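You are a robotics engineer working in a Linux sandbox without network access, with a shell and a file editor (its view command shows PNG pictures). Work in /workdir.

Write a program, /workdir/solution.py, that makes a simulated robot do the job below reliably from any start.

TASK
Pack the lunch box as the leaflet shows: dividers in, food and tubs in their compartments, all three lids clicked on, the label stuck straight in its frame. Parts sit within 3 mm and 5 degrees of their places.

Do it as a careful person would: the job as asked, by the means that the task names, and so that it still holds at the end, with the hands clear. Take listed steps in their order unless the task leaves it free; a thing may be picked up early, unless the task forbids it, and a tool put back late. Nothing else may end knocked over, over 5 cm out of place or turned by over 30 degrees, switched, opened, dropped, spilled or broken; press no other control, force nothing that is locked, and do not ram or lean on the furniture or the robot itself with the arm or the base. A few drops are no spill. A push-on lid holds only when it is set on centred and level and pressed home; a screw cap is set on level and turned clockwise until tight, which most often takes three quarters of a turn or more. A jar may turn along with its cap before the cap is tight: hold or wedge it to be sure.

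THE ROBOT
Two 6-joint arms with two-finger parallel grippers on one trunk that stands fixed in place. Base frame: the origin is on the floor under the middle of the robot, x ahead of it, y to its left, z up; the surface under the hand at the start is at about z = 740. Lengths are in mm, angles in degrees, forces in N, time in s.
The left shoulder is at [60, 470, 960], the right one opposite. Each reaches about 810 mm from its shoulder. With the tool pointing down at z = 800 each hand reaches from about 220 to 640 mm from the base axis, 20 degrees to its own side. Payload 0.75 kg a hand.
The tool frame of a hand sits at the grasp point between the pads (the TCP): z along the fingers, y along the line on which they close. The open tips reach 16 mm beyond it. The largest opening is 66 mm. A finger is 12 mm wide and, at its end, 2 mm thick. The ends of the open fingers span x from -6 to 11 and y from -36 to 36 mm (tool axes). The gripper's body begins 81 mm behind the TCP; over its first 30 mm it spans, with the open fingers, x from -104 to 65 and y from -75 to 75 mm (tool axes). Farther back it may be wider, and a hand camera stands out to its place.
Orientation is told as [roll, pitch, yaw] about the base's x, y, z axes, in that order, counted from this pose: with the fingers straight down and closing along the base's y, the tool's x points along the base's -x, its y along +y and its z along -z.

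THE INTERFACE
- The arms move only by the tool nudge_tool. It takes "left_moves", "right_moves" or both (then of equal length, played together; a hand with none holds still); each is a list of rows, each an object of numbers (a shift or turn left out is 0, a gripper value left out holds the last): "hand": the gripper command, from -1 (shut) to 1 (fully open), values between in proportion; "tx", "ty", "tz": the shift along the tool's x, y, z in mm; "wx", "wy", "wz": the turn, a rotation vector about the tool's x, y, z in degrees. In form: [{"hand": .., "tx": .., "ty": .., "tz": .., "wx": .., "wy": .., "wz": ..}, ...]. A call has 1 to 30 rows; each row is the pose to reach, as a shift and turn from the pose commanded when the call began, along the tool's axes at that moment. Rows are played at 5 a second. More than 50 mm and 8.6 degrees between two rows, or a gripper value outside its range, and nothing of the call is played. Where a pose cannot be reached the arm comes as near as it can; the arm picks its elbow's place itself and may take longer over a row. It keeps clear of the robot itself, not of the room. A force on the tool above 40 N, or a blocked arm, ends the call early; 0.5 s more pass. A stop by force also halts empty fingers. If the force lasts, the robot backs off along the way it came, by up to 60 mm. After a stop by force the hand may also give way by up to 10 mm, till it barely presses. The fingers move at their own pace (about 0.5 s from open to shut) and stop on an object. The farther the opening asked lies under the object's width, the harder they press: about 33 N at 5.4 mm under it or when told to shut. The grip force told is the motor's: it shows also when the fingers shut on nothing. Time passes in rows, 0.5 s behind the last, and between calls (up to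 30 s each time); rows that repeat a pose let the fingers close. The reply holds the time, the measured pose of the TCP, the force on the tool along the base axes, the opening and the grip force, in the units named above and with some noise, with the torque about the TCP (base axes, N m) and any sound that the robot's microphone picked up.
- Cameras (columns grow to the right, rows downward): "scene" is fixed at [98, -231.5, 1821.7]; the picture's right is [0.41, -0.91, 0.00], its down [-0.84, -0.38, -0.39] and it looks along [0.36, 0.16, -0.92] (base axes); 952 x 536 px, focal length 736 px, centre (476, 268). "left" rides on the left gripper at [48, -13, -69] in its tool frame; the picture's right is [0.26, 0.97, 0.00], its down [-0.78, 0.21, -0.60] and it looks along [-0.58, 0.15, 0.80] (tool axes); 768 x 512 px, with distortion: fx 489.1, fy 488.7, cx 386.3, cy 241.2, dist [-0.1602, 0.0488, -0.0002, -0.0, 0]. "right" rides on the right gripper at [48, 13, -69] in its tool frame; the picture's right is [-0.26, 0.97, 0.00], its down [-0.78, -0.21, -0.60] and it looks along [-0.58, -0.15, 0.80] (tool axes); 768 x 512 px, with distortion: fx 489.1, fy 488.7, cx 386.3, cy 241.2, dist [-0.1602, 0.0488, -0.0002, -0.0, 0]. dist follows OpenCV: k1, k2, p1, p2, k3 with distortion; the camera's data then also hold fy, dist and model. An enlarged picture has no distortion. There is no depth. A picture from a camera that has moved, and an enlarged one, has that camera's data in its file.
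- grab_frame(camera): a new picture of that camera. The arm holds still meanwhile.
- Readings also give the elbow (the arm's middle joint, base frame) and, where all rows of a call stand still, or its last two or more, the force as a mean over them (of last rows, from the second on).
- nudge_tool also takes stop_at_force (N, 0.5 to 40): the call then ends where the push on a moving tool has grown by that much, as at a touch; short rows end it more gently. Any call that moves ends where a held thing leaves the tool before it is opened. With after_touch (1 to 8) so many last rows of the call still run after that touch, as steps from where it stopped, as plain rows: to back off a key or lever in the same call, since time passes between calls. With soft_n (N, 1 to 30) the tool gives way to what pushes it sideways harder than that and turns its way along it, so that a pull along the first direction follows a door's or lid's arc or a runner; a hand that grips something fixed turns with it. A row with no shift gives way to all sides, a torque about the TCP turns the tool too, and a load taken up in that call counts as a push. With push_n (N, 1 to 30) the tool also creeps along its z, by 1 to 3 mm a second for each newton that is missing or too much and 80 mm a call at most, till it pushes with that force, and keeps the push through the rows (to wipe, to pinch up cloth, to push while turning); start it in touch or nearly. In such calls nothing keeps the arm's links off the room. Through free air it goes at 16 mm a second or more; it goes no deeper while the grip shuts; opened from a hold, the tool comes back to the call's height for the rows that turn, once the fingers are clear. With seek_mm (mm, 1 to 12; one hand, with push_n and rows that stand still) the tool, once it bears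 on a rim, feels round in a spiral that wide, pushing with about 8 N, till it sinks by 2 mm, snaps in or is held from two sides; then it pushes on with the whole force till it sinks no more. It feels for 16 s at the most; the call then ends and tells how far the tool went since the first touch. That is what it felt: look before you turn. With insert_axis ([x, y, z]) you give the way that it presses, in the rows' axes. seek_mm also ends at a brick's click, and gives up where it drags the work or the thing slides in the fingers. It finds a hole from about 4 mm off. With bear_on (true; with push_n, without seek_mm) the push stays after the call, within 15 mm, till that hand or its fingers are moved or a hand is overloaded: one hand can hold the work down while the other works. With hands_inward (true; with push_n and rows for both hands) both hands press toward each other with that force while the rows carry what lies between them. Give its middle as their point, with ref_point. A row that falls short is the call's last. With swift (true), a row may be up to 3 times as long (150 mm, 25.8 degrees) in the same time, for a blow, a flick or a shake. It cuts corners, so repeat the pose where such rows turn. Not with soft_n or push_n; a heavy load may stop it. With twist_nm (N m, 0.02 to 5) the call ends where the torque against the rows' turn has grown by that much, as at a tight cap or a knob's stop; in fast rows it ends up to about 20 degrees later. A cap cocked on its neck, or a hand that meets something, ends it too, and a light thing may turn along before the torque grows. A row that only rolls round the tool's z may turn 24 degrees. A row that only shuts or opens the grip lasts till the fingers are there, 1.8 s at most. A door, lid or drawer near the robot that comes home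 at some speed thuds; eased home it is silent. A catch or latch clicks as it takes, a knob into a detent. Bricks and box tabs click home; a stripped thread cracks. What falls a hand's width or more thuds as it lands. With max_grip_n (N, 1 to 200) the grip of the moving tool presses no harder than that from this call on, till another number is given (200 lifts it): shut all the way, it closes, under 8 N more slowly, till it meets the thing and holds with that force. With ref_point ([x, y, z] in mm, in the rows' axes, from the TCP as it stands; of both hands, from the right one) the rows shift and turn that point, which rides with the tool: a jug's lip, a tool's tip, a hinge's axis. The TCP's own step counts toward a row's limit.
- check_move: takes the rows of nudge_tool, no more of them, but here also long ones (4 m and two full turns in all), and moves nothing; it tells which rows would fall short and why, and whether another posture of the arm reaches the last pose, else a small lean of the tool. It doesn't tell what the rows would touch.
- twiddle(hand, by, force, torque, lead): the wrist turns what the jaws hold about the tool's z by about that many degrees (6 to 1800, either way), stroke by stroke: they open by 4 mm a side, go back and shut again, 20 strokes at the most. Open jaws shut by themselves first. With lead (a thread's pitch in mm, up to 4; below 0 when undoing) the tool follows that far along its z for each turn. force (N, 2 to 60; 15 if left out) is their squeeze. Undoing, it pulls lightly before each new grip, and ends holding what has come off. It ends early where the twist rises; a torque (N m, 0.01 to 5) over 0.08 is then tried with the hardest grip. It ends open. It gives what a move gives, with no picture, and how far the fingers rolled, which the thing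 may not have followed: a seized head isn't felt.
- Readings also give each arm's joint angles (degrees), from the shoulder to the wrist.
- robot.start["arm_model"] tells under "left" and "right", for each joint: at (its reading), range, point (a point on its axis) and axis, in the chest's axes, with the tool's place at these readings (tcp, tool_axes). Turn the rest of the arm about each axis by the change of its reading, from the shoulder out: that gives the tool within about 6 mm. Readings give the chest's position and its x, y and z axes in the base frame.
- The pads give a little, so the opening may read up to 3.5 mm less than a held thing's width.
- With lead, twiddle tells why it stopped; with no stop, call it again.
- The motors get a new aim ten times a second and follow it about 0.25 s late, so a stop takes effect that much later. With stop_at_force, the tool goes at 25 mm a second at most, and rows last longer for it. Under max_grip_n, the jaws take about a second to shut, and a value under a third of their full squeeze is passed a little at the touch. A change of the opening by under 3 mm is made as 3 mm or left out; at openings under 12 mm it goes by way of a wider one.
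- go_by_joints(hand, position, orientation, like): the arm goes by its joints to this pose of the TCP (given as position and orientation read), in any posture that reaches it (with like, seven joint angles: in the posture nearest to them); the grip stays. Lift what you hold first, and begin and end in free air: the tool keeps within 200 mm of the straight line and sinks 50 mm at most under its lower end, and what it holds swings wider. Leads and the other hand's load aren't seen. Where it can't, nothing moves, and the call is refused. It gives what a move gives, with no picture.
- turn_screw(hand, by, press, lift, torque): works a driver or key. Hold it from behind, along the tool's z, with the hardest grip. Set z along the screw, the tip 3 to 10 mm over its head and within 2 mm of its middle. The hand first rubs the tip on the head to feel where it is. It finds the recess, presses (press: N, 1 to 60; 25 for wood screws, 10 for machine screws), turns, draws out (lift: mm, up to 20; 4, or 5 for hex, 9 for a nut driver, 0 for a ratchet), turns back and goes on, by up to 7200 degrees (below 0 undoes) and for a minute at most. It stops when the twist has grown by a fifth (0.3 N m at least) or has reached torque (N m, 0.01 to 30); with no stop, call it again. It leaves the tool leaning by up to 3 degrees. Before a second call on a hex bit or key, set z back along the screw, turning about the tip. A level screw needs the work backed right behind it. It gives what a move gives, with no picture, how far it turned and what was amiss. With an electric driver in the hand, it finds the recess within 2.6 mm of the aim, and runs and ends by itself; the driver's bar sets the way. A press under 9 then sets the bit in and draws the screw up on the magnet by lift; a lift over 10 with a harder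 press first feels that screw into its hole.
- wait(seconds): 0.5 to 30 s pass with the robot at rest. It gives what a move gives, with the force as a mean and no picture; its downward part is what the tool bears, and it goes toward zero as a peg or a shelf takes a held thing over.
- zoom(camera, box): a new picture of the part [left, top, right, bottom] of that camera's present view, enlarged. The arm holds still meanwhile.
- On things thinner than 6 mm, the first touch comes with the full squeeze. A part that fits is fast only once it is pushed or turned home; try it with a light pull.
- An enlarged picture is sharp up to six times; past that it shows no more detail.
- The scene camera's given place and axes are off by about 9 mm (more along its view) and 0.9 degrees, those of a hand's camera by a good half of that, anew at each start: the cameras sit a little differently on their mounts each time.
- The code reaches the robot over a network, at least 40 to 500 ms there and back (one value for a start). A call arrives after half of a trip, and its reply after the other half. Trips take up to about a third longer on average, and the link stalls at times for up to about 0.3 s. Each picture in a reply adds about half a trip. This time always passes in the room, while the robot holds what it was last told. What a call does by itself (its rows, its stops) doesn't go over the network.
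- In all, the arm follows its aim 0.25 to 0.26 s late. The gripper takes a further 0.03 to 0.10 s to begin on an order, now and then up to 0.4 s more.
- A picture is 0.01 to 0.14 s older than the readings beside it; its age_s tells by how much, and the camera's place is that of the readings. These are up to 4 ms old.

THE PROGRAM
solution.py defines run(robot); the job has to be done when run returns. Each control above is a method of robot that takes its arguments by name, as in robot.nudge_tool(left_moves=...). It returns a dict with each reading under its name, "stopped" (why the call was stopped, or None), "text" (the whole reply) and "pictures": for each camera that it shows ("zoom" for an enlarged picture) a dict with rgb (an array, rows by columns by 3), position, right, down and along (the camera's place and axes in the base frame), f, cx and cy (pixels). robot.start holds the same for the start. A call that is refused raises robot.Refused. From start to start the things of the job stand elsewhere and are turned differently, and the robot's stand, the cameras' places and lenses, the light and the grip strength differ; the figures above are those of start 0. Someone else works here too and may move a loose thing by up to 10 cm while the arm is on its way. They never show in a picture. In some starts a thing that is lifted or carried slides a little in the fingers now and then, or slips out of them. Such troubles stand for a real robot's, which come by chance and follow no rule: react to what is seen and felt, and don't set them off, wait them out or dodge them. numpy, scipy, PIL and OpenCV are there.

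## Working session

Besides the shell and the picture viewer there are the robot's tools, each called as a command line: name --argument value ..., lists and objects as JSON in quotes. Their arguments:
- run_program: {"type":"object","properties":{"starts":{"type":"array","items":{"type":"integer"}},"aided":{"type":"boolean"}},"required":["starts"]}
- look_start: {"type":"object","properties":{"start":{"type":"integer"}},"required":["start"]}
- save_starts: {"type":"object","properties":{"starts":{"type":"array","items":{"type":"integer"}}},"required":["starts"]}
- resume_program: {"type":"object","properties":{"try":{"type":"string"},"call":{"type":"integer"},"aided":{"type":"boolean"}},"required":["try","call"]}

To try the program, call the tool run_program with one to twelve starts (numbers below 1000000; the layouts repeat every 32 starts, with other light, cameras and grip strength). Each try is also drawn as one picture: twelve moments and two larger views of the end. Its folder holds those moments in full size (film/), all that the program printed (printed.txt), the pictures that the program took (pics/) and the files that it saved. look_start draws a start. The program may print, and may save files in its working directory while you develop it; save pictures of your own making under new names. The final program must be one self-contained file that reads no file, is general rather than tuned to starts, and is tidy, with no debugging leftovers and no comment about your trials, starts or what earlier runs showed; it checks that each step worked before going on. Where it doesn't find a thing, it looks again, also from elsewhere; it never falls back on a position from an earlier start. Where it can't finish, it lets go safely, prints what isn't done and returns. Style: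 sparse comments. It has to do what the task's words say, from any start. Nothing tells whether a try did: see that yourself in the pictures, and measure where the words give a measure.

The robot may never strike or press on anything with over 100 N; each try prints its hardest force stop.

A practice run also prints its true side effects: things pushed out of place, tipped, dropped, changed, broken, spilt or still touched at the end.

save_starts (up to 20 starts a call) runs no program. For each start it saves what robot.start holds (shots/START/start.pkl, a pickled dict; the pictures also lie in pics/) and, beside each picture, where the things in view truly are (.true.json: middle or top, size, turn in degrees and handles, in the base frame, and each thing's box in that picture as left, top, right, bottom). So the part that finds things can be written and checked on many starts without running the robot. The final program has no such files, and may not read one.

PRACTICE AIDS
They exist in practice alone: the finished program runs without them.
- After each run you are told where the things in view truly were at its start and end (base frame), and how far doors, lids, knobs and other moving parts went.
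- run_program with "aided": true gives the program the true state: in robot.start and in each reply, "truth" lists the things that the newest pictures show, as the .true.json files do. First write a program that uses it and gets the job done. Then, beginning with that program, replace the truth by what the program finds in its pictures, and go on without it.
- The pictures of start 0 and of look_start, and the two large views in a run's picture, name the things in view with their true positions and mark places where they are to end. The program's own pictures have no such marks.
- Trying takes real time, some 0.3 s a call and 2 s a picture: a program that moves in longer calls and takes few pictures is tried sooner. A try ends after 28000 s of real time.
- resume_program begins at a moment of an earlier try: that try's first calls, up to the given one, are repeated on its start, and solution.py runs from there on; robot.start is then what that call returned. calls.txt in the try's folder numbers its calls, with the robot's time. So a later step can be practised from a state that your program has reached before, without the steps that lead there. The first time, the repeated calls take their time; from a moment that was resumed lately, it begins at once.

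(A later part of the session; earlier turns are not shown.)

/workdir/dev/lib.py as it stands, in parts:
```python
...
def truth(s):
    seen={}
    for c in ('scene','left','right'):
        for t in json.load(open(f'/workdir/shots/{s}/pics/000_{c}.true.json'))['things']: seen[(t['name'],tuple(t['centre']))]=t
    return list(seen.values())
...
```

```bash
cd /workdir; cat src/50_plan.py src/60_cell.py
```

```text
# ---------------------------------------------------------------- room and grasps

PAD = np.array([3.0, 0.0, 11.0])
HAND_BODY = [((-32, 28), (-75, 75), (-105, -81)), ((-45, 40), (-45, 45), (-215, -105)), ((38, 62), (-25, 25), (-84, -60)),
             ((-104, -45), (-24, 24), (-135, -97))]


def finger(gap, side, depths):
    return np.vstack([block(np.linspace(-1.45 - 0.35 * t, 8.47 + 0.2 * t, 4),
                            side * (gap / 2 + np.array([0.094 * t, 1.5 + 0.44 * min(t, 58)])), [16 - t]) for t in depths])


def hand_points(gap):
    """Points on the hand's surface, in tool axes."""
    depths = np.r_[0:48:3, 48:98:7]
    body = [block(*(np.linspace(a, b, int((b - a) / 25) + 2) for a, b in part)) for part in HAND_BODY]
    return np.vstack([finger(gap, 1, depths), finger(gap, -1, depths)] + body)


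def arm_parts(arm):
    """The arm as convex bodies."""
    tool, q = arm.pose, arm.q + arm.offset
    elbow = arm.shoulder + arm.upper * (rz(arm.sense * q[0]) @ ry(q[1] + arm.crook))[:, 2]
    cube = block(*[(-38, 38)] * 3)
    return ([tool(finger(arm.width, side, np.arange(0, 98, 4))) for side in (1, -1)]
            + [tool(block((-15, 0, 21), side * (arm.width / 2 + np.array([2.5, 16, 31])), (-30, -55, -81))) for side in (1, -1)]
            + [tool(block(*part)) for part in HAND_BODY]
            + [np.vstack([elbow + cube, end + cube]) for end in (arm.shoulder, tool([0, 0, -arm.hand]))])


class Solid:
    """A block with rounded upright edges that stands on the origin of its pose."""

    def __init__(self, pose, a, b, height, corner=0.0):
        self.pose, self.half, self.corner = pose * Pose([0, 0, height / 2]), np.array([a, b, height / 2]), corner

    def distance(self, points):
        d = np.abs((points - self.pose.p) @ self.pose.R) - self.half + [self.corner, self.corner, 0]
        out = np.maximum(d, 0)
        flat = np.hypot(out[..., 0], out[..., 1]) + np.minimum(d[..., :2].max(-1), 0) - self.corner
        return np.hypot(np.maximum(flat, 0), out[..., 2]) + np.minimum(np.maximum(flat, d[..., 2]), 0)

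    def corners(self):
        return self.pose(block(*[(-h, h) for h in self.half]))


def walls(pose, a, b, height, thickness):
    return ([Solid(pose * Pose([s * (a - thickness / 2), 0, 0]), thickness / 2, b, height) for s in (1, -1)]
            + [Solid(pose * Pose([0, s * (b - thickness / 2), 0]), a, thickness / 2, height) for s in (1, -1)])


def clearance(poses, points, solids, most=30.0):
    """For each pose, how near its points come to any of the solids."""
    cloud = np.array([pose(points) for pose in poses])
    least = np.full(len(poses), most)
    for solid in solids:
        extent = np.abs(solid.pose.R) @ solid.half + most
        low = cloud[..., 2].min(0) < solid.pose.p[2] + extent[2]
        if low.any():
            near = (np.abs(cloud[:, low, :2] - solid.pose.p[:2]) < extent[:2]).all(-1).any(1)
            least[near] = np.minimum(least[near], solid.distance(cloud[near][:, low]).min(1))
    return least


def grasps(kind):
    """Tool poses in the thing's axes, each as (cost, on taking it, once it hangs in the fingers)."""
    spots, rolls, pitches = [(0, 0, 0, 0), (1.5, 0, 3, 0), (4, 0, 5.5, 0)], [0], range(-40, 41, 10)
    if kind is TUB_LID:
        spots = spots[:1]
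    elif kind in (LONG, SHORT):
        spots = [(abs(x) / 25, x, 0, 0) for x in ((0, -40, 40) if kind is LONG else (-24, 24))]
        rolls, pitches = [0, -4, 4, -8, 8, -13, 13, -18, 18, -24, 24], range(-30, 31, 10)
    elif kind is BIG_LID:
        spots, pitches = [(0, x, 0, 90) for x in (-80, 80)], range(-30, 31, 10)
    options = []
    for (cost, x, z, yaw), pitch, roll in itertools.product(spots, pitches, rolls):
        taking, hanging = (standing(x, 0, kind.hold + z + abs(angle) / 5, yaw) * Pose(R=rx(angle) @ ry(pitch) @ DOWNWARD)
                           * Pose(-PAD) for angle in (roll, 0))
        options.append((cost + (pitch / 15) ** 2 + abs(pitch) / 20 + abs(roll), taking, hanging))
    return options


def turns(kind, pose):
    return [pose * Pose(R=rz(angle)) for angle in range(0, 360, 15 if kind.round else 180)]


def reach_cost(arm, tool, rise):
    """What speaks against a posture, and its joint angles; None where the tool can't be there and rise from it."""
    span = max(norm(tool.up(z)([0, 0, -arm.hand]) - arm.shoulder) for z in (0, rise))
    spare = arm.upper + arm.fore - span
    q = arm.joints(tool, None, 4, 8) if spare > 6 else None
    if q is None or q[4] < 15:
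        return None
    return max(0, 30 - spare) ** 2 / 120 + max(0, 70 - spare) / 25 + (q[5] / 140) ** 4 + (q[3] / 60) ** 2, q


def stances(arm, poses, grasp, points, solids, soft):
    """The poses of a thing at which this grasp is possible, as (cost, pose, joint angles)."""
    options = [(pose, reach_cost(arm, pose * grasp, TABLE + 65 - pose.p[2])) for pose in poses]
    options = [(pose, *found) for pose, found in options if found]
    if not options:
        return []
    tools = [pose * grasp for pose, _, _ in options]
    room, far = clearance(tools, points, solids, 8.0), clearance(tools, points, soft, 15.0)
    return [(cost + 0.5 * max(0, 5 - r) ** 2 + (15 - f) / 10, pose, q)
            for (pose, cost, q), r, f in zip(options, room, far) if r > -1.5]


class Plan:
    """One arm takes a thing at start and sets it down at end; both are poses of the thing."""

    def __init__(self, cost, arm, taking, hanging, start, end, gap):
        self.cost, self.arm, self.taking, self.hanging = cost, arm, taking, hanging
        self.start, self.end, self.gap = start, end, gap


def grip_width(kind):
    return 14.0 if kind is BIG_LID else 2 * kind.half[1] - 1.5 * (kind.rough - 1) * (kind.rough > 1.5)


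def best_plan(arms, kind, start, end, solids, soft, margin):
    gap = min(OPENING, grip_width(kind) + 2 * margin)
    wide, narrow = hand_points(gap), hand_points(min(OPENING, grip_width(kind) + 4))
    best = None
    for arm, (cost, taking, hanging) in itertools.product(arms, sorted(grasps(kind), key=lambda entry: entry[0])):
        if best and cost > best.cost:
            continue
        ends = stances(arm, turns(kind, end), hanging, narrow, solids, soft)
        starts = ends and stances(arm, turns(kind, start), taking, wide, solids, soft)
        lean = 180 - hanging.tilt
        for (a, first, p), (b, last, q) in itertools.product(starts, ends):
            total = cost + a + b + abs(p[5] - q[5]) / 120 * (1 + lean / 8)
            if not best or total < best.cost:
                best = Plan(total, arm, taking, hanging, first, last, gap)
    return best


# ---------------------------------------------------------------- seeing and moving

# Where to look first: the middle and half size of a part of the table, counted from the box.
ZONES = [((235, 0), (115, 250), (LONG, SHORT)), ((-40, 365), (150, 195), (CROQUETTE, RIB, BITE, ROLL)),
         ((195, 210), (225, 135), (SAUCE, RADISH, TUB_LID)), ((215, 445), (205, 125), (SAUCE, RADISH, TUB_LID)),
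         ((85, -295), (200, 120), (LABEL, BIG_LID))]
FLOORS = {LONG: 6.0, SHORT: 6.0, CROQUETTE: 4.0, RIB: 4.0, BITE: 4.0, ROLL: 4.0, LABEL: 75.5}


class Cell:
    """The robot with its calibrated cameras, and what it knows of the things."""

    def __init__(self, robot, things):
        self.robot, self.things = robot, things
        self.right, self.left = self.arms = [Arm(robot, "right"), Arm(robot, "left")]
        self.scene_pose = told_pose(robot.start["pictures"]["scene"])
        self.scene_white = np.ones(3)
        self.wide = self.home = self.tray = None
        self.box = Thing(LUNCH_BOX)
        self.fixtures, self.leaflet = [], []

    def of_kind(self, *kinds):
        return [thing for thing in self.things if thing.kind in kinds]

    def solids(self, *without):
        solids = list(self.fixtures)
        if self.box.pose:
            solids += walls(self.box.pose, *BOX, 3)
        if self.tray:
            solids += walls(self.tray, *TRAY, 5)
        return solids + [Solid(thing.pose, *thing.kind.half, thing.kind.height, thing.kind.corner)
                         for thing in self.things if thing.pose and thing not in without]

    def route(self, arm, start, end, held=None):
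        """A way by the joints that keeps clear of everything; held is a thing and its pose in tool axes."""
        points = hand_points(max(arm.gap, arm.width))
        if held:
            points = np.vstack([points, held[1](surface(held[0].kind))])
        solids = self.solids(held and held[0]) + [Solid(standing(0, 0, 0), 2000, 2000, TABLE)]
        needed = clearance([arm.forward(start), arm.forward(end)], points, solids, 22.0).min() - 2
        for lift in (0, 1.5, 3, 5, 8, 12, 18, 26):
            path = arm.arc(start, end, lift)
            if clearance([arm.forward(q) for q in path], points, solids).min() >= needed:
                break
        return path

    def risen(self, arm, z):
        """The way up to a height, drawn in as far as that takes."""
        pose = arm.pose
        if pose.p[2] > z - 3:
            return [arm.q]
        inward = unit((arm.shoulder - pose.p) * [1, 1, 0])
        for back in range(0, 200, 3):
            goal = pose.up(z - pose.p[2]).shifted(inward * back)
            if arm.joints(goal, arm.q, 2, 1) is not None:
                return arm.line(goal, 100)
        raise Failed("the %s hand can't rise" % arm.side)

    def travel(self, arm, goal, rise=0.0, held=None, gap=None):
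        """Rises to a height, then goes to a pose or posture. Returns whether it got there."""
        path = self.risen(arm, rise)
        q = arm.joints(goal, None, 1, 1) if isinstance(goal, Pose) else goal
        if q is None:
            raise Failed("the %s hand can't reach its place" % arm.side)
        return arm.track(path + self.route(arm, path[-1], q, held), gap)

    def park(self, arm, posture=READY):
        for _ in range(3):
            if np.abs(arm.q - posture).max() < 4:
                return
            self.travel(arm, posture, TABLE + 95)

    def masked(self, view, own=None):
        for arm in self.arms:
            for part in arm_parts(arm)[:4 if arm is own else None]:
                view.hide(part, 5 if own else 2 * view.pixels_per_mm(part[0]))
        return view

    def scene(self, centre=None, half=None):
        """The scene camera's view, enlarged round a place if one is given."""
        if centre is not None:
            a, b = np.broadcast_to(half, 2)
            uv = self.wide.project(block((-a, a), (-b, b), (0, 60)) + np.r_[centre[:2], TABLE], self.scene_pose)
            uv = np.clip(uv, 0, self.wide.size)
            if np.ptp(uv, axis=0).min() > 20:
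                reply = self.robot.zoom(camera="scene", box=[int(v) for v in np.r_[uv.min(0), uv.max(0)]])
                view = View(reply["pictures"]["zoom"], self.scene_pose, self.scene_white)
                return self.masked(view)
        self.wide = View(self.robot.grab_frame(camera="scene")["pictures"]["scene"], self.scene_pose, self.scene_white)
        return self.masked(self.wide)

    def glance(self, arm):
        picture = arm.picture()
        return self.masked(View(picture, arm.pose * arm.mount, arm.white), arm)

    def scene_on_box(self, box):
        """Where the scene camera is if the box stands as given, or None."""
        close = self.scene(box.p, 160)
        rim, sigma = placed(box, RIM), [9, 9, 16, 0.5, 0.5, 0.7]
        close.pose = best_shifts(close, close.grey, rim, 48, 3.0)[0]
        pose, _, hits, in_sight = fit_camera(close, close.grey, rim, 2, (12, 6, 3, 2, 2), sigma)
        dbg("   scene", self.scene_pose.to(pose), hits, in_sight)
        return pose if hits > 0.7 * max(in_sight, 100) else None

    def calibrate(self):
        for arm in self.arms:
            self.park(arm, ASIDE)
        for _ in range(4):
            box = find_box(self.scene())
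            before = box and self.scene_on_box(box)
            if not before:
                continue
            self.scene_white = table_tint(self.wide, box)
            self.box.put(box)
            calibration, agreed = Calibration(self.arms, box), True
            for arm in self.arms:
                agreed = calibration.run(arm) and agreed
                self.park(arm, ASIDE)
            dbg("calibration", calibration.x, np.linalg.norm(calibration.errors(calibration.x), axis=1), calibration.apply(calibration.x), [a.play for a in self.arms])
            after = self.scene_on_box(box)
            rim = box(RIM[0])
            if agreed and after and np.abs((before.inv()(rim) - after.inv()(rim))[:, :2]).max() < 1.5:
                self.box.put(calibration.box)
                self.home = calibration.box.p
                self.scene_pose = calibration.box * box.inv() * after
                return
        raise Failed("the cameras couldn't be calibrated on the box")

    def taken(self, kind, pose, by=None):
        """Whether another thing is known to stand there."""
        others = [thing for thing in self.things if thing.pose and thing is not by and thing.kind is not LABEL
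                  and not (thing.box and thing.kind in (LONG, SHORT))]
        return kind is not LUNCH_BOX and any(
            Solid(thing.pose, *thing.kind.half, 100).distance(pose.p + 20 * UP) < max(10, kind.half[1] / 3) for thing in others)

    def sight(self, view, thing, centre, half, floor, yaw=0.0, turn=90.0):
        """The thing's pose within a rectangle of the table, if the view shows it there."""
        kind = thing.kind
        for score, pose in search(view, kind, centre, half, floor, yaw, turn)[:8]:
            if score > 0.22 and not self.taken(kind, pose, thing):
                pose, fitting, visible = fit_pose(kind, pose, [view], reach=2.5)
                dbg("      sight", kind.name, pose.p, "%.1f score %.2f fit %.2f vis %.2f like %.2f" % (pose.yaw, score, fitting, visible, kind.likeness(view, pose)), truth_of("", pose.p))
                if fitting > 0.3 + 0.3 / kind.rough ** 2 and visible > 0.2:
                    return pose
        return None

    def resight(self, view, thing, reach, turn):
        """Corrects the pose of a thing that stands about where it did. Returns whether it is seen."""
        pose = self.sight(view, thing, thing.pose.p, reach, thing.pose.p[2], thing.pose.yaw, turn)
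        if pose:
            thing.put(Pose(pose.p, thing.pose.R) if thing.kind.round else pose, thing.box)
        return bool(pose)

    def track_box(self):
        """A close view of the box; finds it anew if it has been moved."""
        for _ in range(3):
            view = self.scene(self.box.pose.p, 105 + 35 * np.abs(self.box.pose.R[:2, 0]))
            if self.resight(view, self.box, 12, 4):
                return view
            self.resight(self.scene(self.box.pose.p, 260), self.box, 130, 50)
        raise Mishap("the box isn't in sight")

    def floor_at(self, p):
        for pose, half, floor in ((self.box.pose, BOX, FLOOR), (self.tray, TRAY, 4.0)):
            if pose and (np.abs(pose.inv()(p))[:2] < half[:2]).all():
                return TABLE + floor
        return TABLE

    def survey(self):
        for shift, half, kinds in ZONES:
            centre, half = self.home[:2] + shift, np.array(half, float)
            view = self.scene(centre, half + 25)
            for kind in kinds:
                for thing in self.of_kind(kind):
                    if not thing.pose:
                        thing.put(self.sight(view, thing, centre, half, TABLE + FLOORS.get(kind, 0.0)))
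        self.furnish()

    def furnish(self):
        """Places the tray, the rack, the leaflet and the dispenser by the things that they hold."""
        food = [thing.pose.p[:2] for thing in self.of_kind(CROQUETTE, RIB, BITE, ROLL) if thing.pose]
        if len(food) > 4:
            centre, size, angle = cv2.minAreaRect(np.float32(food))
            self.tray = standing(*centre, TABLE, angle + 90 * (size[0] < size[1]))
        dividers = [thing.pose for thing in self.of_kind(LONG, SHORT) if thing.pose]
        if dividers:
            middle = np.mean([pose.p for pose in dividers], 0)
            self.fixtures.append(Solid(standing(*middle[:2], TABLE, dividers[0].yaw), 72, 50, 17))
            back = max(pose.p[0] for pose in dividers) + 60
            self.leaflet = [Solid(Pose([back, middle[1], TABLE], ry(15)) * Pose([50, 0, 0]), 50, 270, 320)]
        label = self.of_kind(LABEL)[0]
        if label.pose:
            if label.pose.R[0, 1] < 0:
                label.put(label.pose * Pose(R=rz(180)))
            self.fixtures.append(Solid(label.pose * Pose([0, 53, TABLE - label.pose.p[2]]), 59, 55, 75))


def surface(kind):
    """Points on a thing's surface."""
    if len(kind.hull) > 8:
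        return kind.hull[::2]
    return block(*(np.linspace(-h, h, int(h / 8) + 2) for h in kind.half), (0, kind.height))
```

```bash
cd /workdir; cat src/70_job.py dev/wrap.py dev/build.sh dev/lib.py dev/x_pack.py dev/x_look.py
```

```text
# ---------------------------------------------------------------- the job

def leaflet():
    """The things in the order of packing. X runs along the box to the right, Y to the back."""
    return [Thing(LONG), Thing(SHORT, -40, yaw=90), Thing(SHORT, 40, yaw=90),
            Thing(CROQUETTE, -80, 43), Thing(RIB, 0, 43),
            Thing(BITE, 61, 61.5), Thing(BITE, 100, 61.5), Thing(BITE, 80.5, 25),
            Thing(ROLL, -80, -63), Thing(ROLL, -80, -23),
            Thing(RADISH, 0, -43), Thing(SAUCE, 80, -43),
            Thing(TUB_LID, 0, -43, 24), Thing(TUB_LID, 80, -43, 24),
            Thing(BIG_LID, z=40), Thing(LABEL, z=52)]


CARRY = TABLE + 66
SLIDING = np.array([3.0, 0.7, 2.0, 0.5, 3.0, 2.0])


class Job(Cell):
    def lookout(self, arm, tool, thing, gap):
        """A pose close above a grasp from which the hand's camera sees the thing."""
        points, solids = hand_points(gap), self.solids()
        for height in range(int(thing.kind.height - thing.kind.hold) + 22, 130, 6):
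            for pose in (tool * Pose([14, 0, height / tool.R[2, 2]]), tool * Pose([0, 0, height / tool.R[2, 2]])):
                if clearance([pose], points, solids)[0] > 11 and arm.joints(pose, None, 2, 2) is not None:
                    return pose
        return tool.up(CARRY - TABLE)

    def spot(self, arm, thing):
        """Corrects a standing thing's pose by the hand's camera."""
        view, kind = self.glance(arm), thing.kind
        if thing.box:
            self.hide_others(view, thing)
        before = thing.pose
        if not self.resight(view, thing, 14, 5 if kind.half[0] > 50 else 15):
            raise Mishap("the %s isn't where it was" % kind.name)
        dbg("   spot", before.to(thing.pose)[[0, 1, 5]])

    def hide_others(self, view, thing):
        for solid in walls(self.box.pose, *BOX, 3):
            if (view.pose.p - solid.pose.p) @ unit((solid.pose.p - self.box.pose.p) * [1, 1, 0]) > 0:
                view.hide(solid.corners(), 2)
        for other in self.things:
            if other.box and other is not thing:
                view.hide(other.pose(other.kind.hull), 1.2 * view.pixels_per_mm(other.pose.p))

    def take(self, thing, plan):
        """Returns the thing's pose in tool axes."""
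        arm, kind = plan.arm, thing.kind
        turn = thing.pose.inv() * plan.start
        self.travel(arm, self.lookout(arm, plan.start * plan.taking, thing, plan.gap), TABLE + 80, gap=plan.gap)
        self.spot(arm, thing)
        tool = thing.pose * turn * plan.taking
        above = tool.up(max(kind.height - kind.hold + 12, min(arm.pose.p[2] - tool.p[2], 45)))
        arm.go(above, speed=70)
        if plan.gap - grip_width(kind) < 12:
            arm.settle(above, 1.0, PAD, 2.5, 1.5)
        self.lower(arm, tool, 40)
        arm.settle(tool, 1.5, PAD, 3.0 if kind.height > 35 else 1.5, 1.2)
        width = arm.set_gap(0, kind.squeeze)
        dbg("   grip", tool.to(arm.pose), "width %.1f force %.1f" % (width, arm.reply[arm.side + "_finger_force"]))
        if not -3.5 - 1.5 * kind.rough < width - grip_width(kind) < 2 + 1.5 * kind.rough or width < 0.8:
            arm.set_gap(plan.gap)
            raise Mishap("the fingers missed the %s" % kind.name)
        held, ideal = arm.pose.inv() * thing.pose * turn, plan.hanging.inv()
        ideal.p[[0, 2]] += (held(plan.taking(PAD)) - ideal(plan.taking(PAD)))[[0, 2]]
        return ideal

    def lower(self, arm, goal, step):
        """Goes down in steps, so that whatever is in the way is only touched lightly."""
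        while True:
            drop = arm.pose.p[2] - goal.p[2]
            stage = goal.up(0 if drop < step + 2 else drop - drop / np.ceil(drop / step))
            done = arm.go(stage, speed=45)
            dbg("      lower", stage.to(arm.pose), arm.force)
            if not done or arm.pose.p[2] - stage.p[2] > 4.5:
                raise Mishap("the %s hand met something on its way down" % arm.side)
            if stage.p[2] - goal.p[2] < 0.01:
                return

    def in_hand(self, arm, thing, held, views):
        pose, fitting, visible = fit_pose(thing.kind, arm.pose * held, views, SLIDING, 7.0, arm.pose * Pose(PAD))
        dbg("   in hand", held.to(arm.pose.inv() * pose), "fit %.2f vis %.2f" % (fitting, visible), pose.p, "%.1f %.1f" % (pose.yaw, pose.tilt), truth_of("", pose.p))
        return arm.pose.inv() * pose if fitting > 0.35 and visible > 0.15 else held

    def tool_for(self, kind, goal, held, plan):
        """The tool's pose that brings the held thing to its goal; round and soft things aren't set level anew."""
        tool = goal * held.inv()
        if kind.round or kind.rough > 1:
            R = (goal * plan.hanging).R
            R = R if kind.round else rz(goal.yaw - Pose(R=R @ held.R).yaw) @ R
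            middle = UP * kind.height / 2
            tool = Pose(goal(middle) - R @ held(middle), R)
        return tool

    def carry(self, thing, plan, held, boxed):
        """Brings a gripped thing to just above its goal. Returns the tool's pose there at the end, and held."""
        arm, kind = plan.arm, thing.kind
        seat = self.box.pose.inv() * plan.end
        rise = arm.pose.p[2] + CARRY - thing.pose.p[2]
        thing.put(None)
        for _ in range(3):
            goal = self.box.pose * seat if boxed else plan.end
            hover = self.tool_for(kind, goal, held, plan).up(CARRY - 4 - goal.p[2] if boxed else 25)
            if not self.travel(arm, hover, rise, (thing, held)) or arm.width < grip_width(kind) / 2 - 1:
                raise Mishap("the %s slipped out of the fingers" % kind.name)
            views = [self.track_box()] if boxed else []
            if not boxed or norm((self.box.pose * seat).p - goal.p) < 12:
                break
            rise = 0
        if not boxed:
            return plan.end, held
        views = (views if kind in (LONG, SHORT, BIG_LID) else []) + [self.glance(arm)]
        return self.box.pose * seat, self.in_hand(arm, thing, held, views)

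    def set_down(self, thing, plan, goal, held, boxed):
        arm, kind = plan.arm, thing.kind
        tool = self.tool_for(kind, goal, held, plan)
        middle = held(UP * kind.height / 2)
        if boxed:
            entry = tool.up(TABLE + BOX[2] + 3 - goal.p[2])
            arm.go(entry, speed=50)
            arm.settle(entry, 1.2, middle, 2.0, 0.5 if kind in (LONG, SHORT) else 1.2)
        if kind in (LONG, SHORT):
            self.lower(arm, tool, 12)
            arm.go(tool.up(-4), speed=20, free=False)
        else:
            self.lower(arm, tool.up(1.5), 16 if boxed else 30)
            arm.settle(tool.up(1.5), 0.7 if boxed else 2.5, middle, 1.2, 1.2)
        dbg("   release", tool.to(arm.pose), arm.force)
        arm.set_gap(self.room_to_open(arm, thing))
        thing.put(goal, self.box if boxed else None)

    def room_to_open(self, arm, thing):
        """The opening that leaves the fingers about as far from other things as from the one they let go."""
        for play in (9, 7, 5.5, 4, 3):
            gap = min(OPENING, arm.width + 2 * play)
            if clearance([arm.pose], hand_points(gap), self.solids(thing))[0] > play / 2 - 1:
                break
        return gap

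    def relay(self, thing, goal):
        """A plan to a free spot of the table from which the goal can be reached."""
        kind = thing.kind
        view = self.scene((370, 0), (180, 220))
        top, seen, grid = view.flat(view.rgb, (370, 0), (180, 220), TABLE, 2.0)
        level = top.mean(2)
        plain = seen & (np.ptp(top, axis=2) < 0.14 * level) & (np.abs(np.log(level / cv2.medianBlur(level, 5))) < 0.05)
        plain &= np.abs(np.log(level / view.brightness)) < 0.3
        plain[:3] = plain[-3:] = plain[:, :3] = plain[:, -3:] = False
        room = 2.0 * cv2.distanceTransform(cv2.medianBlur(plain.view(np.uint8), 3), cv2.DIST_L2, 5)
        for solid in self.solids(thing) + ([Solid(self.tray, *TRAY)] if self.tray else []):
            room = np.minimum(room, solid.distance(grid + 3 * UP))
        reach = np.max([np.linalg.norm((grid - arm.shoulder)[..., :2], axis=-1) for arm in self.arms], 0)
        badness = np.abs(reach - 560) + 3 * np.maximum(kind.half[0] + 30 - room, 0) + 1e4 * (room < kind.half[1] + 7)
        best, solids = None, self.solids(thing)
        for _ in range(4):
            index = np.unravel_index(badness.argmin(), badness.shape)
            if badness[index] > 1e4 or best and best[0] < 8:
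                break
            for yaw in (0,) if kind.round else (0, 45, 90, 135):
                spot = standing(*grid[index], yaw)
                if Solid(spot, *kind.half, 10, kind.corner).distance(grid[room < 1] + UP).min(initial=9) < 6:
                    continue
                second = best_plan(self.arms, kind, spot, goal, solids, self.leaflet, 7)
                first = second and best_plan(self.arms, kind, thing.pose, spot, solids, self.leaflet, 7)
                if first and (not best or first.cost + second.cost < best[0]):
                    best = (first.cost + second.cost, first)
            badness[np.linalg.norm(grid - grid[index], axis=-1) < 30] = 2e4
        return best

    def move(self, thing):
        """One pick and place toward the thing's place."""
        goal = self.box.pose * thing.place
        plan = best_plan(self.arms, thing.kind, thing.pose, goal, self.solids(thing), self.leaflet, 3.5 if thing.box else 7)
        boxed = True
        if (not plan or plan.cost > 12) and thing.kind not in (LONG, SHORT, BIG_LID):
            relay = self.relay(thing, goal)
            if relay and (not plan or relay[0] + 6 < plan.cost):
                plan, boxed = relay[1], False
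        if not plan:
            raise Failed("the %s can't be brought to its place" % thing.kind.name)
        dbg(thing.kind.name, plan.arm.side, "boxed" if boxed else "relay", "cost %.1f lean %.0f" % (plan.cost, 180 - plan.taking.tilt), plan.end.p, plan.arm.joints(plan.start * plan.taking), plan.arm.joints(plan.end * plan.hanging))
        held = self.take(thing, plan)
        self.set_down(thing, plan, *self.carry(thing, plan, held, boxed), boxed)
        self.park(plan.arm)
        return boxed

    def inspect(self):
        """Measures where the things in the box lie."""
        view = self.track_box()
        blocked = view.hidden.copy()
        for thing in self.things:
            if thing.box:
                view.hidden = blocked.copy()
                if thing.kind not in (LONG, SHORT):
                    self.hide_others(view, thing)
                seen = self.resight(view, thing, 8, 2 if thing.kind.half[0] > 50 else 12)
                dbg("   lies", thing.kind.name, seen, thing.place.to(thing.seat)[[0, 1]], "%.1f" % wrap(thing.seat.yaw - thing.place.yaw, 180), true_seat(thing))


import pickle as _pickle, sys as _sys, traceback as _tb, time as _time, io as _io, base64 as _b64, zlib as _zlib
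np.set_printoptions(precision=2, suppress=True, linewidth=220)
_R = [None]
def dbg(*a):
    print('[%d]' % getattr(_R[0], 'n', 0), *a)
def truth_of(word, near=None):
    ts = [t for t in (getattr(_R[0], 'truth', None) or []) if word in t['name']]
    if near is not None: ts = sorted(ts, key=lambda t: norm(np.array(t['centre'][:2]) - near[:2]))[:1]
    return [(t['centre'], t['yaw'], t['tilt']) for t in ts]
class _P(_pickle.Pickler):
    def persistent_id(s, o):
        if o is _R[0]: return 'robot'
        if isinstance(o, (type, Kind)):
            for k, v in list(globals().items()):
                if v is o and not k.startswith('_'): return 'g:' + k
        if isinstance(o, np.ndarray) and o.size > 20000: return 'z:' + repr(o.shape)
        if isinstance(o, dict) and 'pictures' in o: return 'reply'
class _U(_pickle.Unpickler):
    def persistent_load(s, i):
        return _R[0] if i == 'robot' else _R[0].start if i == 'reply' else globals()[i[2:]] if i[0] == 'g' else np.zeros(eval(i[2:]), np.uint8)
def checkpoint(state):
    with open('cp_%d.pkl' % _R[0].n, 'wb') as f: _P(f).dump(state)
    print('== checkpoint', _R[0].n, 't', getattr(_R[0], 't', 0))
def restored():
    s = globals().get('_STATE')
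    if s: _R[0].n = _CALL
    return s and _U(_io.BytesIO(_zlib.decompress(_b64.b64decode(s)))).load()
class _Log:
    def __init__(s, robot):
        s._r = robot; s.start = robot.start; s.Refused = robot.Refused; s.n = 0; s.truth = robot.start.get('truth'); s.t = 0
        s._f = open('log.pkl', 'wb'); s._put('start', {}, robot.start)
    def _put(s, name, kw, r):
        r = dict(r); r['pictures'] = {c: {k: v for k, v in p.items() if k != 'rgb'} for c, p in r.get('pictures', {}).items()}
        _pickle.dump((name, kw, r), s._f); s._f.flush()
    def __getattr__(s, name):
        def call(**kw):
            r = getattr(s._r, name)(**kw); s._put(name, kw, r); s.n += 1; s.t = r.get('time_s', s.t)
            if r.get('pictures') and 'truth' in r: s.truth = r['truth']
            if r.get('stopped') or 'sound' in r['text'] or 'out of reach' in r['text']:
                print('   <call %d t=%s>' % (s.n, r.get('time_s')), r.get('stopped'), [l for l in r['text'].split('\n') if 'sound' in l or 'out of reach' in l])
            return r
        return call
_glance, _scene = Cell.glance, Cell.scene
def _keep(v):
    with open('views.pkl', 'ab') as f: _pickle.dump((_R[0].n, v.pose.p, v.pose.R, np.packbits(v.hidden), v.white), f)
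    return v
Cell.glance = lambda s, *a: _keep(_glance(s, *a))
Cell.scene = lambda s, *a: _keep(_scene(s, *a))
_run = run
def run(robot):
    out = _sys.stdout; _sys.stdout = open('dev.txt', 'w', buffering=1); t0 = _time.time()
    try:
        _R[0] = _Log(robot); _run(_R[0])
    except Exception:
        _tb.print_exc(file=_sys.stdout); print(_tb.format_exc()[-300:], file=out)
    finally:
        print('real %.0f s, cpu %.0f s, sim %s' % (_time.time() - t0, _time.process_time(), _R[0].t)); _sys.stdout = out
def true_seat(thing):
    b = truth_of('cream lunch'); word = {'rice roll': 'roll', 'tub lid': 'round tub'}.get(thing.kind.name, thing.kind.name); t = truth_of(word, thing.pose.p)
    if not b or not t: return ''
    box = standing(*b[0][0][:2], TABLE, b[0][1] + round(wrap(thing.box.pose.yaw - b[0][1]) / 180) * 180)
    box = Pose(box.p, thing.box.pose.R)
    return 'true', (box.inv()(t[0][0]) - thing.place.p - UP * thing.kind.height / 2).round(1), round(wrap(t[0][1] - box.yaw - thing.place.yaw, 180)), t[0][2]
#!/bin/bash
# build.sh final | build.sh [-r RUN CALL] [extra dev files]
cd /workdir
if [ "$1" = final ]; then cat src/*.py | grep -v -E '^\s*(dbg|checkpoint)\(' > solution.py
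else
  cat src/*.py > solution.py
  if [ "$1" = -r ]; then
    python3 -c "
import glob,base64,zlib
f=glob.glob('runs/%03d_*/cp_$3.pkl'%int('$2'))[0]
print('\n_CALL=$3\n_STATE=%r'%base64.b64encode(zlib.compress(open(f,'rb').read())).decode())" >> solution.py || exit 1
    shift 3
  fi
  cat "$@" dev/wrap.py >> solution.py
fi
python3 -m py_compile solution.py
import sys, glob, pickle, os, json
sys.path.insert(0,'/workdir/dev')
exec(''.join(open(f).read() for f in sorted(glob.glob('/workdir/src/*.py'))), globals())
from sheet import sheet, save
np.set_printoptions(precision=2, suppress=True, linewidth=200)
def start(s): return pickle.load(open(f'/workdir/shots/{s}/start.pkl','rb'))
def truth(s):
    seen={}
    for c in ('scene','left','right'):
        for t in json.load(open(f'/workdir/shots/{s}/pics/000_{c}.true.json'))['things']: seen[(t['name'],tuple(t['centre']))]=t
    return list(seen.values())
def rundir(n):
    return sorted(glob.glob(f'/workdir/runs/{int(n):03d}_*'))[0] if str(n).isdigit() else sorted(glob.glob(f'/workdir/runs/{n}*'))[0]
def load(n):
    d=rundir(n); f=open(d+'/log.pkl','rb'); L=[]
    while True:
        try: L.append(pickle.load(f))
        except EOFError: break
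    files=sorted(glob.glob(d+'/pics/*.png'),key=lambda s:int(os.path.basename(s).split('_')[0])); by={}
    for x in files: by.setdefault(x.split('_')[-1][:-4],[]).append(x)
    for name,kw,r in L:
        for c,p in r['pictures'].items(): p['file']=by[c].pop(0)
    return L
def rgb(p):
    p=dict(p); p['rgb']=cv2.imread(p['file'])[...,::-1].copy(); return p
class Done(BaseException): pass
class Replay:
    class Refused(Exception): pass
    def __init__(s,n):
        s.L=load(n); s.n=0; s.start=s.get(0)
    def get(s,i):
        r=dict(s.L[i][2]); r['pictures']={c:rgb(p) for c,p in r['pictures'].items()}; return r
    def __getattr__(s,name):
        def call(**kw):
            s.n+=1
            if s.n>=len(s.L) or s.L[s.n][0]!=name: raise Done(f'diverged at {s.n} {name}')
            return s.get(s.n)
        return call
class Still:
    def __init__(s,st): s.start=st
def draw(view,P,col=(0,255,0),im=None,r=1):
    im=np.clip(view.rgb,0,255).astype(np.uint8) if im is None else im
    for u in view.project(np.reshape(P,(-1,3))):
        if np.abs(u).max()<5000: cv2.circle(im,tuple(np.round(u*16).astype(int).tolist()),int(16*r),col,-1,cv2.LINE_AA,4)
    return im

def true_scene(s):
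    st=start(s); p=st['pictures']['scene']; v=View(p,told_pose(p))
    ts=[t for t in json.load(open(f'/workdir/shots/{s}/pics/000_scene.true.json'))['things'] if 'box' in t and max(t['size'])<75]
    X=np.array([t['centre'] for t in ts]); uv=np.array([[(t['box'][0]+t['box'][2])/2,(t['box'][1]+t['box'][3])/2] for t in ts])
    x=solve(lambda y:(v.project(X,v.pose.nudged(y))-uv).ravel()/0.6,np.zeros(6),[9,9,12,1,1,1],scale=2.0,rounds=8)[0]
    return v.pose.nudged(x)

def dbg(*a): print(*a)
def checkpoint(s): pass
def truth_of(*a): return ''
def pic(n,call):
    f=glob.glob(rundir(n)+'/pics/%03d_*.png'%call)[0]; p=json.load(open(f[:-3]+'json')) if os.path.exists(f[:-3]+'json') else {}
    return f
def views(n):
    L=load(n); f=open(rundir(n)+'/views.pkl','rb'); out={}; src=open(rundir(n)+'/solution.py').read()
    first=int(src.split('\n_CALL=')[1].split()[0]) if '\n_CALL=' in src else 0
    class Lazy(dict):
        def __getitem__(s,k):
            c,p,R,h,w=dict.__getitem__(s,k); r=L[c-first][2]; v=View(rgb(list(r['pictures'].values())[0]),Pose(p,R),w)
            v.hidden=np.unpackbits(h)[:v.hidden.size].reshape(v.hidden.shape).astype(bool); v.truth=r.get('truth'); v.name=list(r['pictures'])[0]+str(L[c-first][1].get('camera')); return v
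    out=Lazy()
    while True:
        try: e=pickle.load(f); out[e[0]]=e
        except EOFError: return out
def state(n,call,robot=None):
    class U(pickle.Unpickler):
        def persistent_load(s,i): return robot if i in('robot','reply') else globals()[i[2:]] if i[0]=='g' else np.zeros(eval(i[2:]),np.uint8)
    return U(open(rundir(n)+'/cp_%d.pkl'%call,'rb')).load()
def overlay(v,items=(),dim=True):
    im=np.clip(v.rgb,0,255).astype(np.uint8)
    if dim: im[cv2.morphologyEx(v.hidden.view(np.uint8),cv2.MORPH_GRADIENT,np.ones((2,2)))>0]=(0,120,255)
    for k,P in items: draw(v,P(k.outline(P,v.pose.p)[0]),im=im,r=0.8)
    return im
def edgeview(v,k,P,mm=3,crop=None,scale=1):
    """outline (green) and found edges (red)"""
    sc=v.pixels_per_mm(P.p); img=cv2.GaussianBlur(k.image(v.rgb,v.brightness),(0,0),max(0.5,0.2*k.rough*sc))
    o=placed(P,k.outline(P,v.pose.p)); ok,uv,nrm,vis=v.edges(img,o,max(2,round(mm*sc)),0.3/max(1,0.25*k.rough*sc))
    pu=v.project(o[0]); lo=np.maximum(pu.min(0)-20,0).astype(int); hi=np.minimum(pu.max(0)+20,v.size).astype(int)
    im=overlay(v)[lo[1]:hi[1],lo[0]:hi[0]]; scale=crop/max(im.shape[:2]) if crop else scale
    im=cv2.resize(im,None,fx=scale,fy=scale,interpolation=cv2.INTER_CUBIC)
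    for pts,col in ((pu,(0,255,0)),(uv[ok],(0,0,255))):
        for u in pts: cv2.circle(im,tuple(np.round(((u-lo+0.5)*scale-0.5)*16).astype(int).tolist()),20,col,-1,cv2.LINE_AA,4)
    return im


def run(robot):
    c = restored(); c.__class__ = Job
    for a in c.arms: a.read(robot.start)
    c.things = leaflet(); c.fixtures = []; c.tray = None
    c.park(c.right, ASIDE); c.survey(); c.park(c.right)
    for t in c.things[:5]:
        checkpoint(c)
        while not c.move(t): pass
        c.inspect()
    checkpoint(c)


def run(robot):
    c = Cell(robot, leaflet()); c.calibrate(); dbg('box', c.box.pose.p, c.box.pose.yaw, truth_of('cream lunch'))
    c.survey()
    T = robot.start['truth']
    for t in c.things:
        if t.pose:
            near = min(T, key=lambda u: norm(np.array(u['centre'][:2]) - t.pose.p[:2]))
            dbg(t.kind.name, '|', near['name'], t.pose.p[:2] - near['centre'][:2], round(wrap(t.pose.yaw - near['yaw'], 180), 1))
        else: dbg(t.kind.name, 'MISSING')
    for a in c.arms: c.park(a)
    checkpoint(c)
```

View /workdir/start0/pics/000_scene.png

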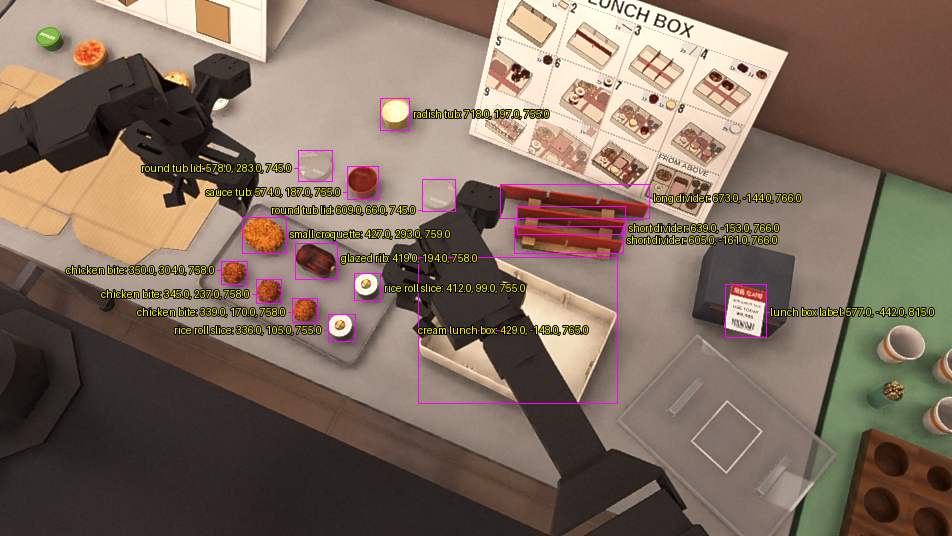

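```bash
cd /workdir; cat runs/013_start2/dev.txt | cut -c1-220 | head -120; cat dev/surv.py; cat dev/sheet.py dev/see.py; python3 - <<'E'
import sys; sys.path.insert(0,'dev')
from lib import *
for t in truth(0): print(t)
E
```

```text
[67]    seen long divider [ 566.69 -132.25  746.  ] 91.9 score 0.67 fit 0.96 vis 1.00 like 0.76
[67]    seen short divider [ 531.76 -133.21  746.  ] 91.9 score 0.69 fit 1.00 vis 1.00 like 0.80
[67]    seen short divider [ 496.83 -134.31  746.  ] 91.8 score 0.57 fit 1.00 vis 1.00 like 0.63
[68]    seen croquette [322.41 276.05 744.  ] 95.6 score 0.76 fit 0.63 vis 1.00 like 0.84
[68]    seen rib [333.47 179.17 744.  ] 96.6 score 0.65 fit 0.69 vis 1.00 like 0.81
[68]    seen chicken bite [257.3  141.62 744.  ] -0.0 score 0.75 fit 0.78 vis 1.00 like 0.83
[68]    seen chicken bite [245.68 274.27 744.  ] -0.0 score 0.74 fit 0.77 vis 1.00 like 0.83
[68]    seen chicken bite [251.5  207.99 744.  ] -0.0 score 0.73 fit 0.71 vis 1.00 like 0.76
[68]    seen rice roll [265.55  77.38 744.  ] 0.0 score 0.70 fit 1.00 vis 1.00 like 0.66
[68]    seen rice roll [341.15  84.11 744.  ] 0.0 score 0.62 fit 1.00 vis 1.00 like 0.56
[69]    seen tub lid [547.7  131.93 740.  ] 0.0 score 0.68 fit 1.00 vis 1.00 like 0.93
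[69]    seen tub lid [453.08  29.16 740.  ] -0.0 score 0.44 fit 0.90 vis 1.00 like 0.95
[70]    seen sauce tub [589.07 236.76 740.  ] -0.0 score 0.83 fit 1.00 vis 1.00 like 0.92
[70]    seen radish tub [485.45 235.96 740.  ] -0.0 score 0.45 fit 1.00 vis 1.00 like 0.86
[71]    seen label [ 487.68 -383.99  815.5 ] 79.2 score 0.83 fit 1.00 vis 1.00 like 0.75
[71]    seen big lid [ 322.14 -485.02  740.  ] 95.8 score 0.76 fit 1.00 vis 1.00 like 1.00
== checkpoint 72 t 199.2
[72] long divider right boxed cost 3.0 lean 10 [ 351.55 -178.17  743.  ] [ 26.58  58.28  48.23  11.08  71.16 -65.52] [ 35.51  24.28 115.88  16.21  37.11 -67.38]
[74]    spot [-0.11 -0.01 -0.05] fit 0.94 vis 0.58 like 0.44 [ 566.57 -132.25  746.  ] [([564.0, -134.0, 766.0], -89.0, 0)]
[76]       lower [-4.13 -1.71 -7.98 -0.88  1.19  0.35] [-9.5 -3.8  2.7]
[81]    grip [-1.39 -0.37 -3.7  -0.09 -0.3   0.04] width 2.3 force 33.0
[83]    box [-0.06 -0.    0.05] 0.99 0.68 [([348.0, -179.0, 765.0], -86.0, 0)]
[84]    in hand [-1.62 -0.2   0.11  0.02  0.63  0.41] fit 0.99 vis 0.19 [ 353.3  -177.49  803.52] 93.4 1.1 [([350.0, -179.0, 823.0], -87.0, 1)]
[87]       lower [ 1.62  1.62  1.64  0.48 -0.52  0.22] [-0.7  0.4  2.3]
[88]       lower [-0.7  -0.3  -0.63 -0.12  0.06  0.05] [ 0.1 -0.3  1.3]
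[89]       lower [-1.55 -0.83  0.4  -0.12  0.17  0.2 ] [-0.8  0.6  1.9]
[90]       lower [-1.99 -1.06 -1.53 -0.32  0.66 -0.19] [-4.1 -2.   2.6]
[91]       lower [ 0.03  0.28  2.16  0.1  -0.01 -0.29] [-2.1 -0.9 10.3]
[92]    release [ 1.59  1.79  1.81  0.5  -0.49 -0.18] [-2.8 -2.5 18.6]
[96]    box [-0.66  0.23  0.14] 0.70 1.00 [([352.0, -179.0, 765.0], -86.0, 0)]
[96]    lies long divider [  -0.28    4.52 -179.95] fit 0.93 vis 1.00 ('true', array([-1. ,  0.1,  1. ]), 0, 0)
== checkpoint 96 t 243.9
[96] short divider right boxed cost 1.9 lean 0 [ 347.9  -138.05  743.  ] [ 32.92  56.54  51.18   1.43  74.03 -56.03] [ 50.22  31.22 101.71   1.43  48.83  48.92]
[98]    spot [-0.89 -0.02 -0.24] fit 0.97 vis 0.44 like 0.69 [ 530.88 -133.24  746.  ] [([528.0, -135.0, 766.0], -89.0, 0)]
[100]       lower [ 0.88 -0.65 -2.86 -0.32  0.19 -0.39] [0.7 0.  2.6]
[104]    grip [-0.23  0.55  0.62 -0.32  0.28 -0.3 ] width 1.8 force 33.0
[106]    box [ 2.05 -1.05  1.22] 0.51 0.43 [([352.0, -179.0, 765.0], -86.0, 0)]
[108]    box [-0.15  4.13 -0.88] 0.57 0.63 [([352.0, -179.0, 765.0], -86.0, 0)]
[110]    box [-0.17  4.44 -0.88] 0.54 0.64 [([352.0, -179.0, 765.0], -86.0, 0)]
Traceback (most recent call last):
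  File "solution.py", line 1515, in run
    _R[0] = _Log(robot); _run(_R[0])
                         ~~~~^^^^^^^
  File "solution.py", line 1458, in run
    while not c.move(t): pass
              ~~~~~~^^^
  File "solution.py", line 1430, in move
    self.set_down(thing, plan, *self.carry(thing, plan, held, boxed), boxed)
                                ~~~~~~~~~~^^^^^^^^^^^^^^^^^^^^^^^^^^
  File "solution.py", line 1361, in carry
    views = [self.track_box()] if boxed else []
             ~~~~~~~~~~~~~~^^
  File "solution.py", line 1186, in track_box
    raise Failed("the box isn't in sight")
<run_path>.Failed: the box isn't in sight
real 129 s, cpu 20 s, sim 265.2
exec(open('/workdir/dev/lib.py').read())
R=Replay('007'); arms=[Arm(R,'right'),Arm(R,'left')]; A=dict(zip(('right','left'),arms))
if os.path.exists('/workdir/dev/cal007.pkl'):
    x=pickle.load(open('/workdir/dev/cal007.pkl','rb')); cal=Calibration(arms,standing(356,-188,TABLE,-85)); cal.apply(x)
else:
    shots={'left':[],'right':[]}
    for i,(name,kw,r) in enumerate(R.L):
        if 'left_position' in r:
            for a in arms: a.read(r)
        if name=='grab_frame' and kw['camera'] in A:
            a=A[kw['camera']]; p=R.get(i)['pictures'][a.side]
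            q=a.told_joints(told_pose(p)*a.told_mount.inv(),a.q)[0]
            if len(shots[a.side])<7: shots[a.side].append((q,p,a.width))
    cal=Calibration(arms,standing(356,-188,TABLE,-85))
    sf=cal.see_fingers
    for a in arms:
        cal.see_fingers=lambda arm,pics: sf(arm,[p for _,p,w in shots[arm.side] if w>65])
        print(cal.fit(a,[s[:2] for s in shots[a.side]]))
    pickle.dump(cal.x,open('/workdir/dev/cal007.pkl','wb'))
V={}
for s in pickle.load(open('/workdir/runs/007_start2/shots.pkl','rb')):
    if s[1] is None: continue
    a=A['left' if s[0][:4] in ('radi','roun','tray','grip') else 'right']
    q=a.told_joints(told_pose(s[1])*a.told_mount.inv(),np.zeros(6))[0]
    V[s[0]]=View(s[1],a.forward(q)*a.mount)
    if len(s)>3: V[s[0]].tool=Pose(*s[3])
def tri(obs):
    M=np.zeros((3,3)); b=np.zeros(3)
    for t,uv in obs:
        d=V[t].rays(np.array(uv,float)); P=np.eye(3)-np.outer(d,d); M+=P; b+=P@V[t].pose.p
    X=np.linalg.solve(M,b); return X,[round(norm(V[t].project(X)-uv),1) for t,uv in obs]
import pickle, numpy as np, cv2, sys
def sheet(imgs, cols, scale=1.0, labels=None):
    h=max(i.shape[0] for i in imgs); w=max(i.shape[1] for i in imgs)
    rows=(len(imgs)+cols-1)//cols
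    out=np.zeros((rows*h,cols*w,3),np.uint8)
    for k,i in enumerate(imgs):
        if i.ndim==2: i=np.dstack([i]*3)
        i=np.ascontiguousarray(i)
        if labels: cv2.putText(i,str(labels[k]),(5,25),0,0.8,(0,255,0),2)
        out[(k//cols)*h:(k//cols)*h+i.shape[0],(k%cols)*w:(k%cols)*w+i.shape[1]]=i
    return cv2.resize(out,None,fx=scale,fy=scale,interpolation=cv2.INTER_AREA)
def save(p,rgb): cv2.imwrite(p,rgb[...,::-1] if rgb.ndim==3 else rgb)
if __name__=='__main__':
    for g in range(4):
        ims=[pickle.load(open(f'shots/{s}/start.pkl','rb'))['pictures']['scene']['rgb'].copy() for s in range(g*8,g*8+8)]
        save(f'v/scenes{g}.png',sheet(ims,2,0.8,list(range(g*8,g*8+8))))
exec(open('/workdir/dev/lib.py').read())
# see.py run scale cols call...
V=views(sys.argv[1]); calls=[int(a) for a in sys.argv[4:]] or list(V)
print(list(V))
save('v/a.png',sheet([overlay(V[k]) for k in calls],int(sys.argv[3]),float(sys.argv[2]),calls))
{'name': 'cream lunch box', 'centre': [429.0, -148.0, 765.0], 'size': [246.0, 177.0, 50.0], 'yaw': -93.0, 'tilt': 0, 'foot_top_z': [740.0, 790.0], 'box': [133, 15, 526, 288]}
{'name': 'long divider', 'centre': [673.0, -144.0, 766.0], 'size': [239.0, 3.0, 40.0], 'yaw': -76.0, 'tilt': 0, 'foot_top_z': [746.0, 786.0], 'box': [295, 335, 522, 424]}
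{'name': 'short divider', 'centre': [605.0, -161.0, 766.0], 'size': [170.0, 3.0, 40.0], 'yaw': -76.0, 'tilt': 0, 'foot_top_z': [746.0, 786.0], 'box': [289, 296, 462, 376]}
{'name': 'short divider', 'centre': [639.0, -153.0, 766.0], 'size': [170.0, 3.0, 40.0], 'yaw': -76.0, 'tilt': 0, 'foot_top_z': [746.0, 786.0], 'box': [308, 322, 475, 397]}
{'name': 'small croquette', 'centre': [427.0, 293.0, 759.0], 'size': [67.0, 46.0, 30.0], 'yaw': -94.0, 'tilt': 0, 'foot_top_z': [744.0, 774.0]}
{'name': 'glazed rib', 'centre': [419.0, 194.0, 758.0], 'size': [63.0, 38.0, 28.0], 'yaw': -94.0, 'tilt': 0, 'foot_top_z': [744.0, 772.0], 'box': [751, 52, 800, 116]}
{'name': 'rice roll slice', 'centre': [412.0, 99.0, 755.0], 'size': [37.0, 37.0, 22.0], 'yaw': -94.0, 'tilt': 0, 'foot_top_z': [744.0, 766.0], 'box': [647, 57, 715, 120]}
{'name': 'rice roll slice', 'centre': [336.0, 105.0, 755.0], 'size': [37.0, 37.0, 22.0], 'yaw': -94.0, 'tilt': 0, 'foot_top_z': [744.0, 766.0], 'box': [664, -39, 743, 9]}
{'name': 'chicken bite', 'centre': [350.0, 304.0, 758.0], 'size': [32.0, 34.0, 28.0], 'yaw': -94.0, 'tilt': 0, 'foot_top_z': [744.0, 772.0]}
{'name': 'chicken bite', 'centre': [345.0, 237.0, 758.0], 'size': [32.0, 34.0, 28.0], 'yaw': -94.0, 'tilt': 0, 'foot_top_z': [744.0, 772.0]}
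{'name': 'chicken bite', 'centre': [339.0, 170.0, 758.0], 'size': [32.0, 34.0, 28.0], 'yaw': -94.0, 'tilt': 0, 'foot_top_z': [744.0, 772.0], 'box': [766, -31, 794, 0]}
{'name': 'radish tub', 'centre': [718.0, 197.0, 755.0], 'size': [50.0, 50.0, 30.0], 'yaw': 111.0, 'tilt': 0, 'foot_top_z': [740.0, 770.0]}
{'name': 'sauce tub', 'centre': [574.0, 187.0, 755.0], 'size': [50.0, 50.0, 30.0], 'yaw': 140.0, 'tilt': 0, 'foot_top_z': [740.0, 770.0]}
{'name': 'lunch box label', 'centre': [577.0, -442.0, 815.0], 'size': [50.0, 70.0, 0.0], 'yaw': -83.0, 'tilt': 0, 'foot_top_z': [815.0, 816.0]}
{'name': 'round tub lid', 'centre': [609.0, 66.0, 745.0], 'size': [58.0, 58.0, 11.0], 'yaw': 114.0, 'tilt': 0, 'foot_top_z': [740.0, 751.0]}
{'name': 'round tub lid', 'centre': [578.0, 283.0, 745.0], 'size': [58.0, 58.0, 11.0], 'yaw': -166.0, 'tilt': 0, 'foot_top_z': [740.0, 751.0]}
```

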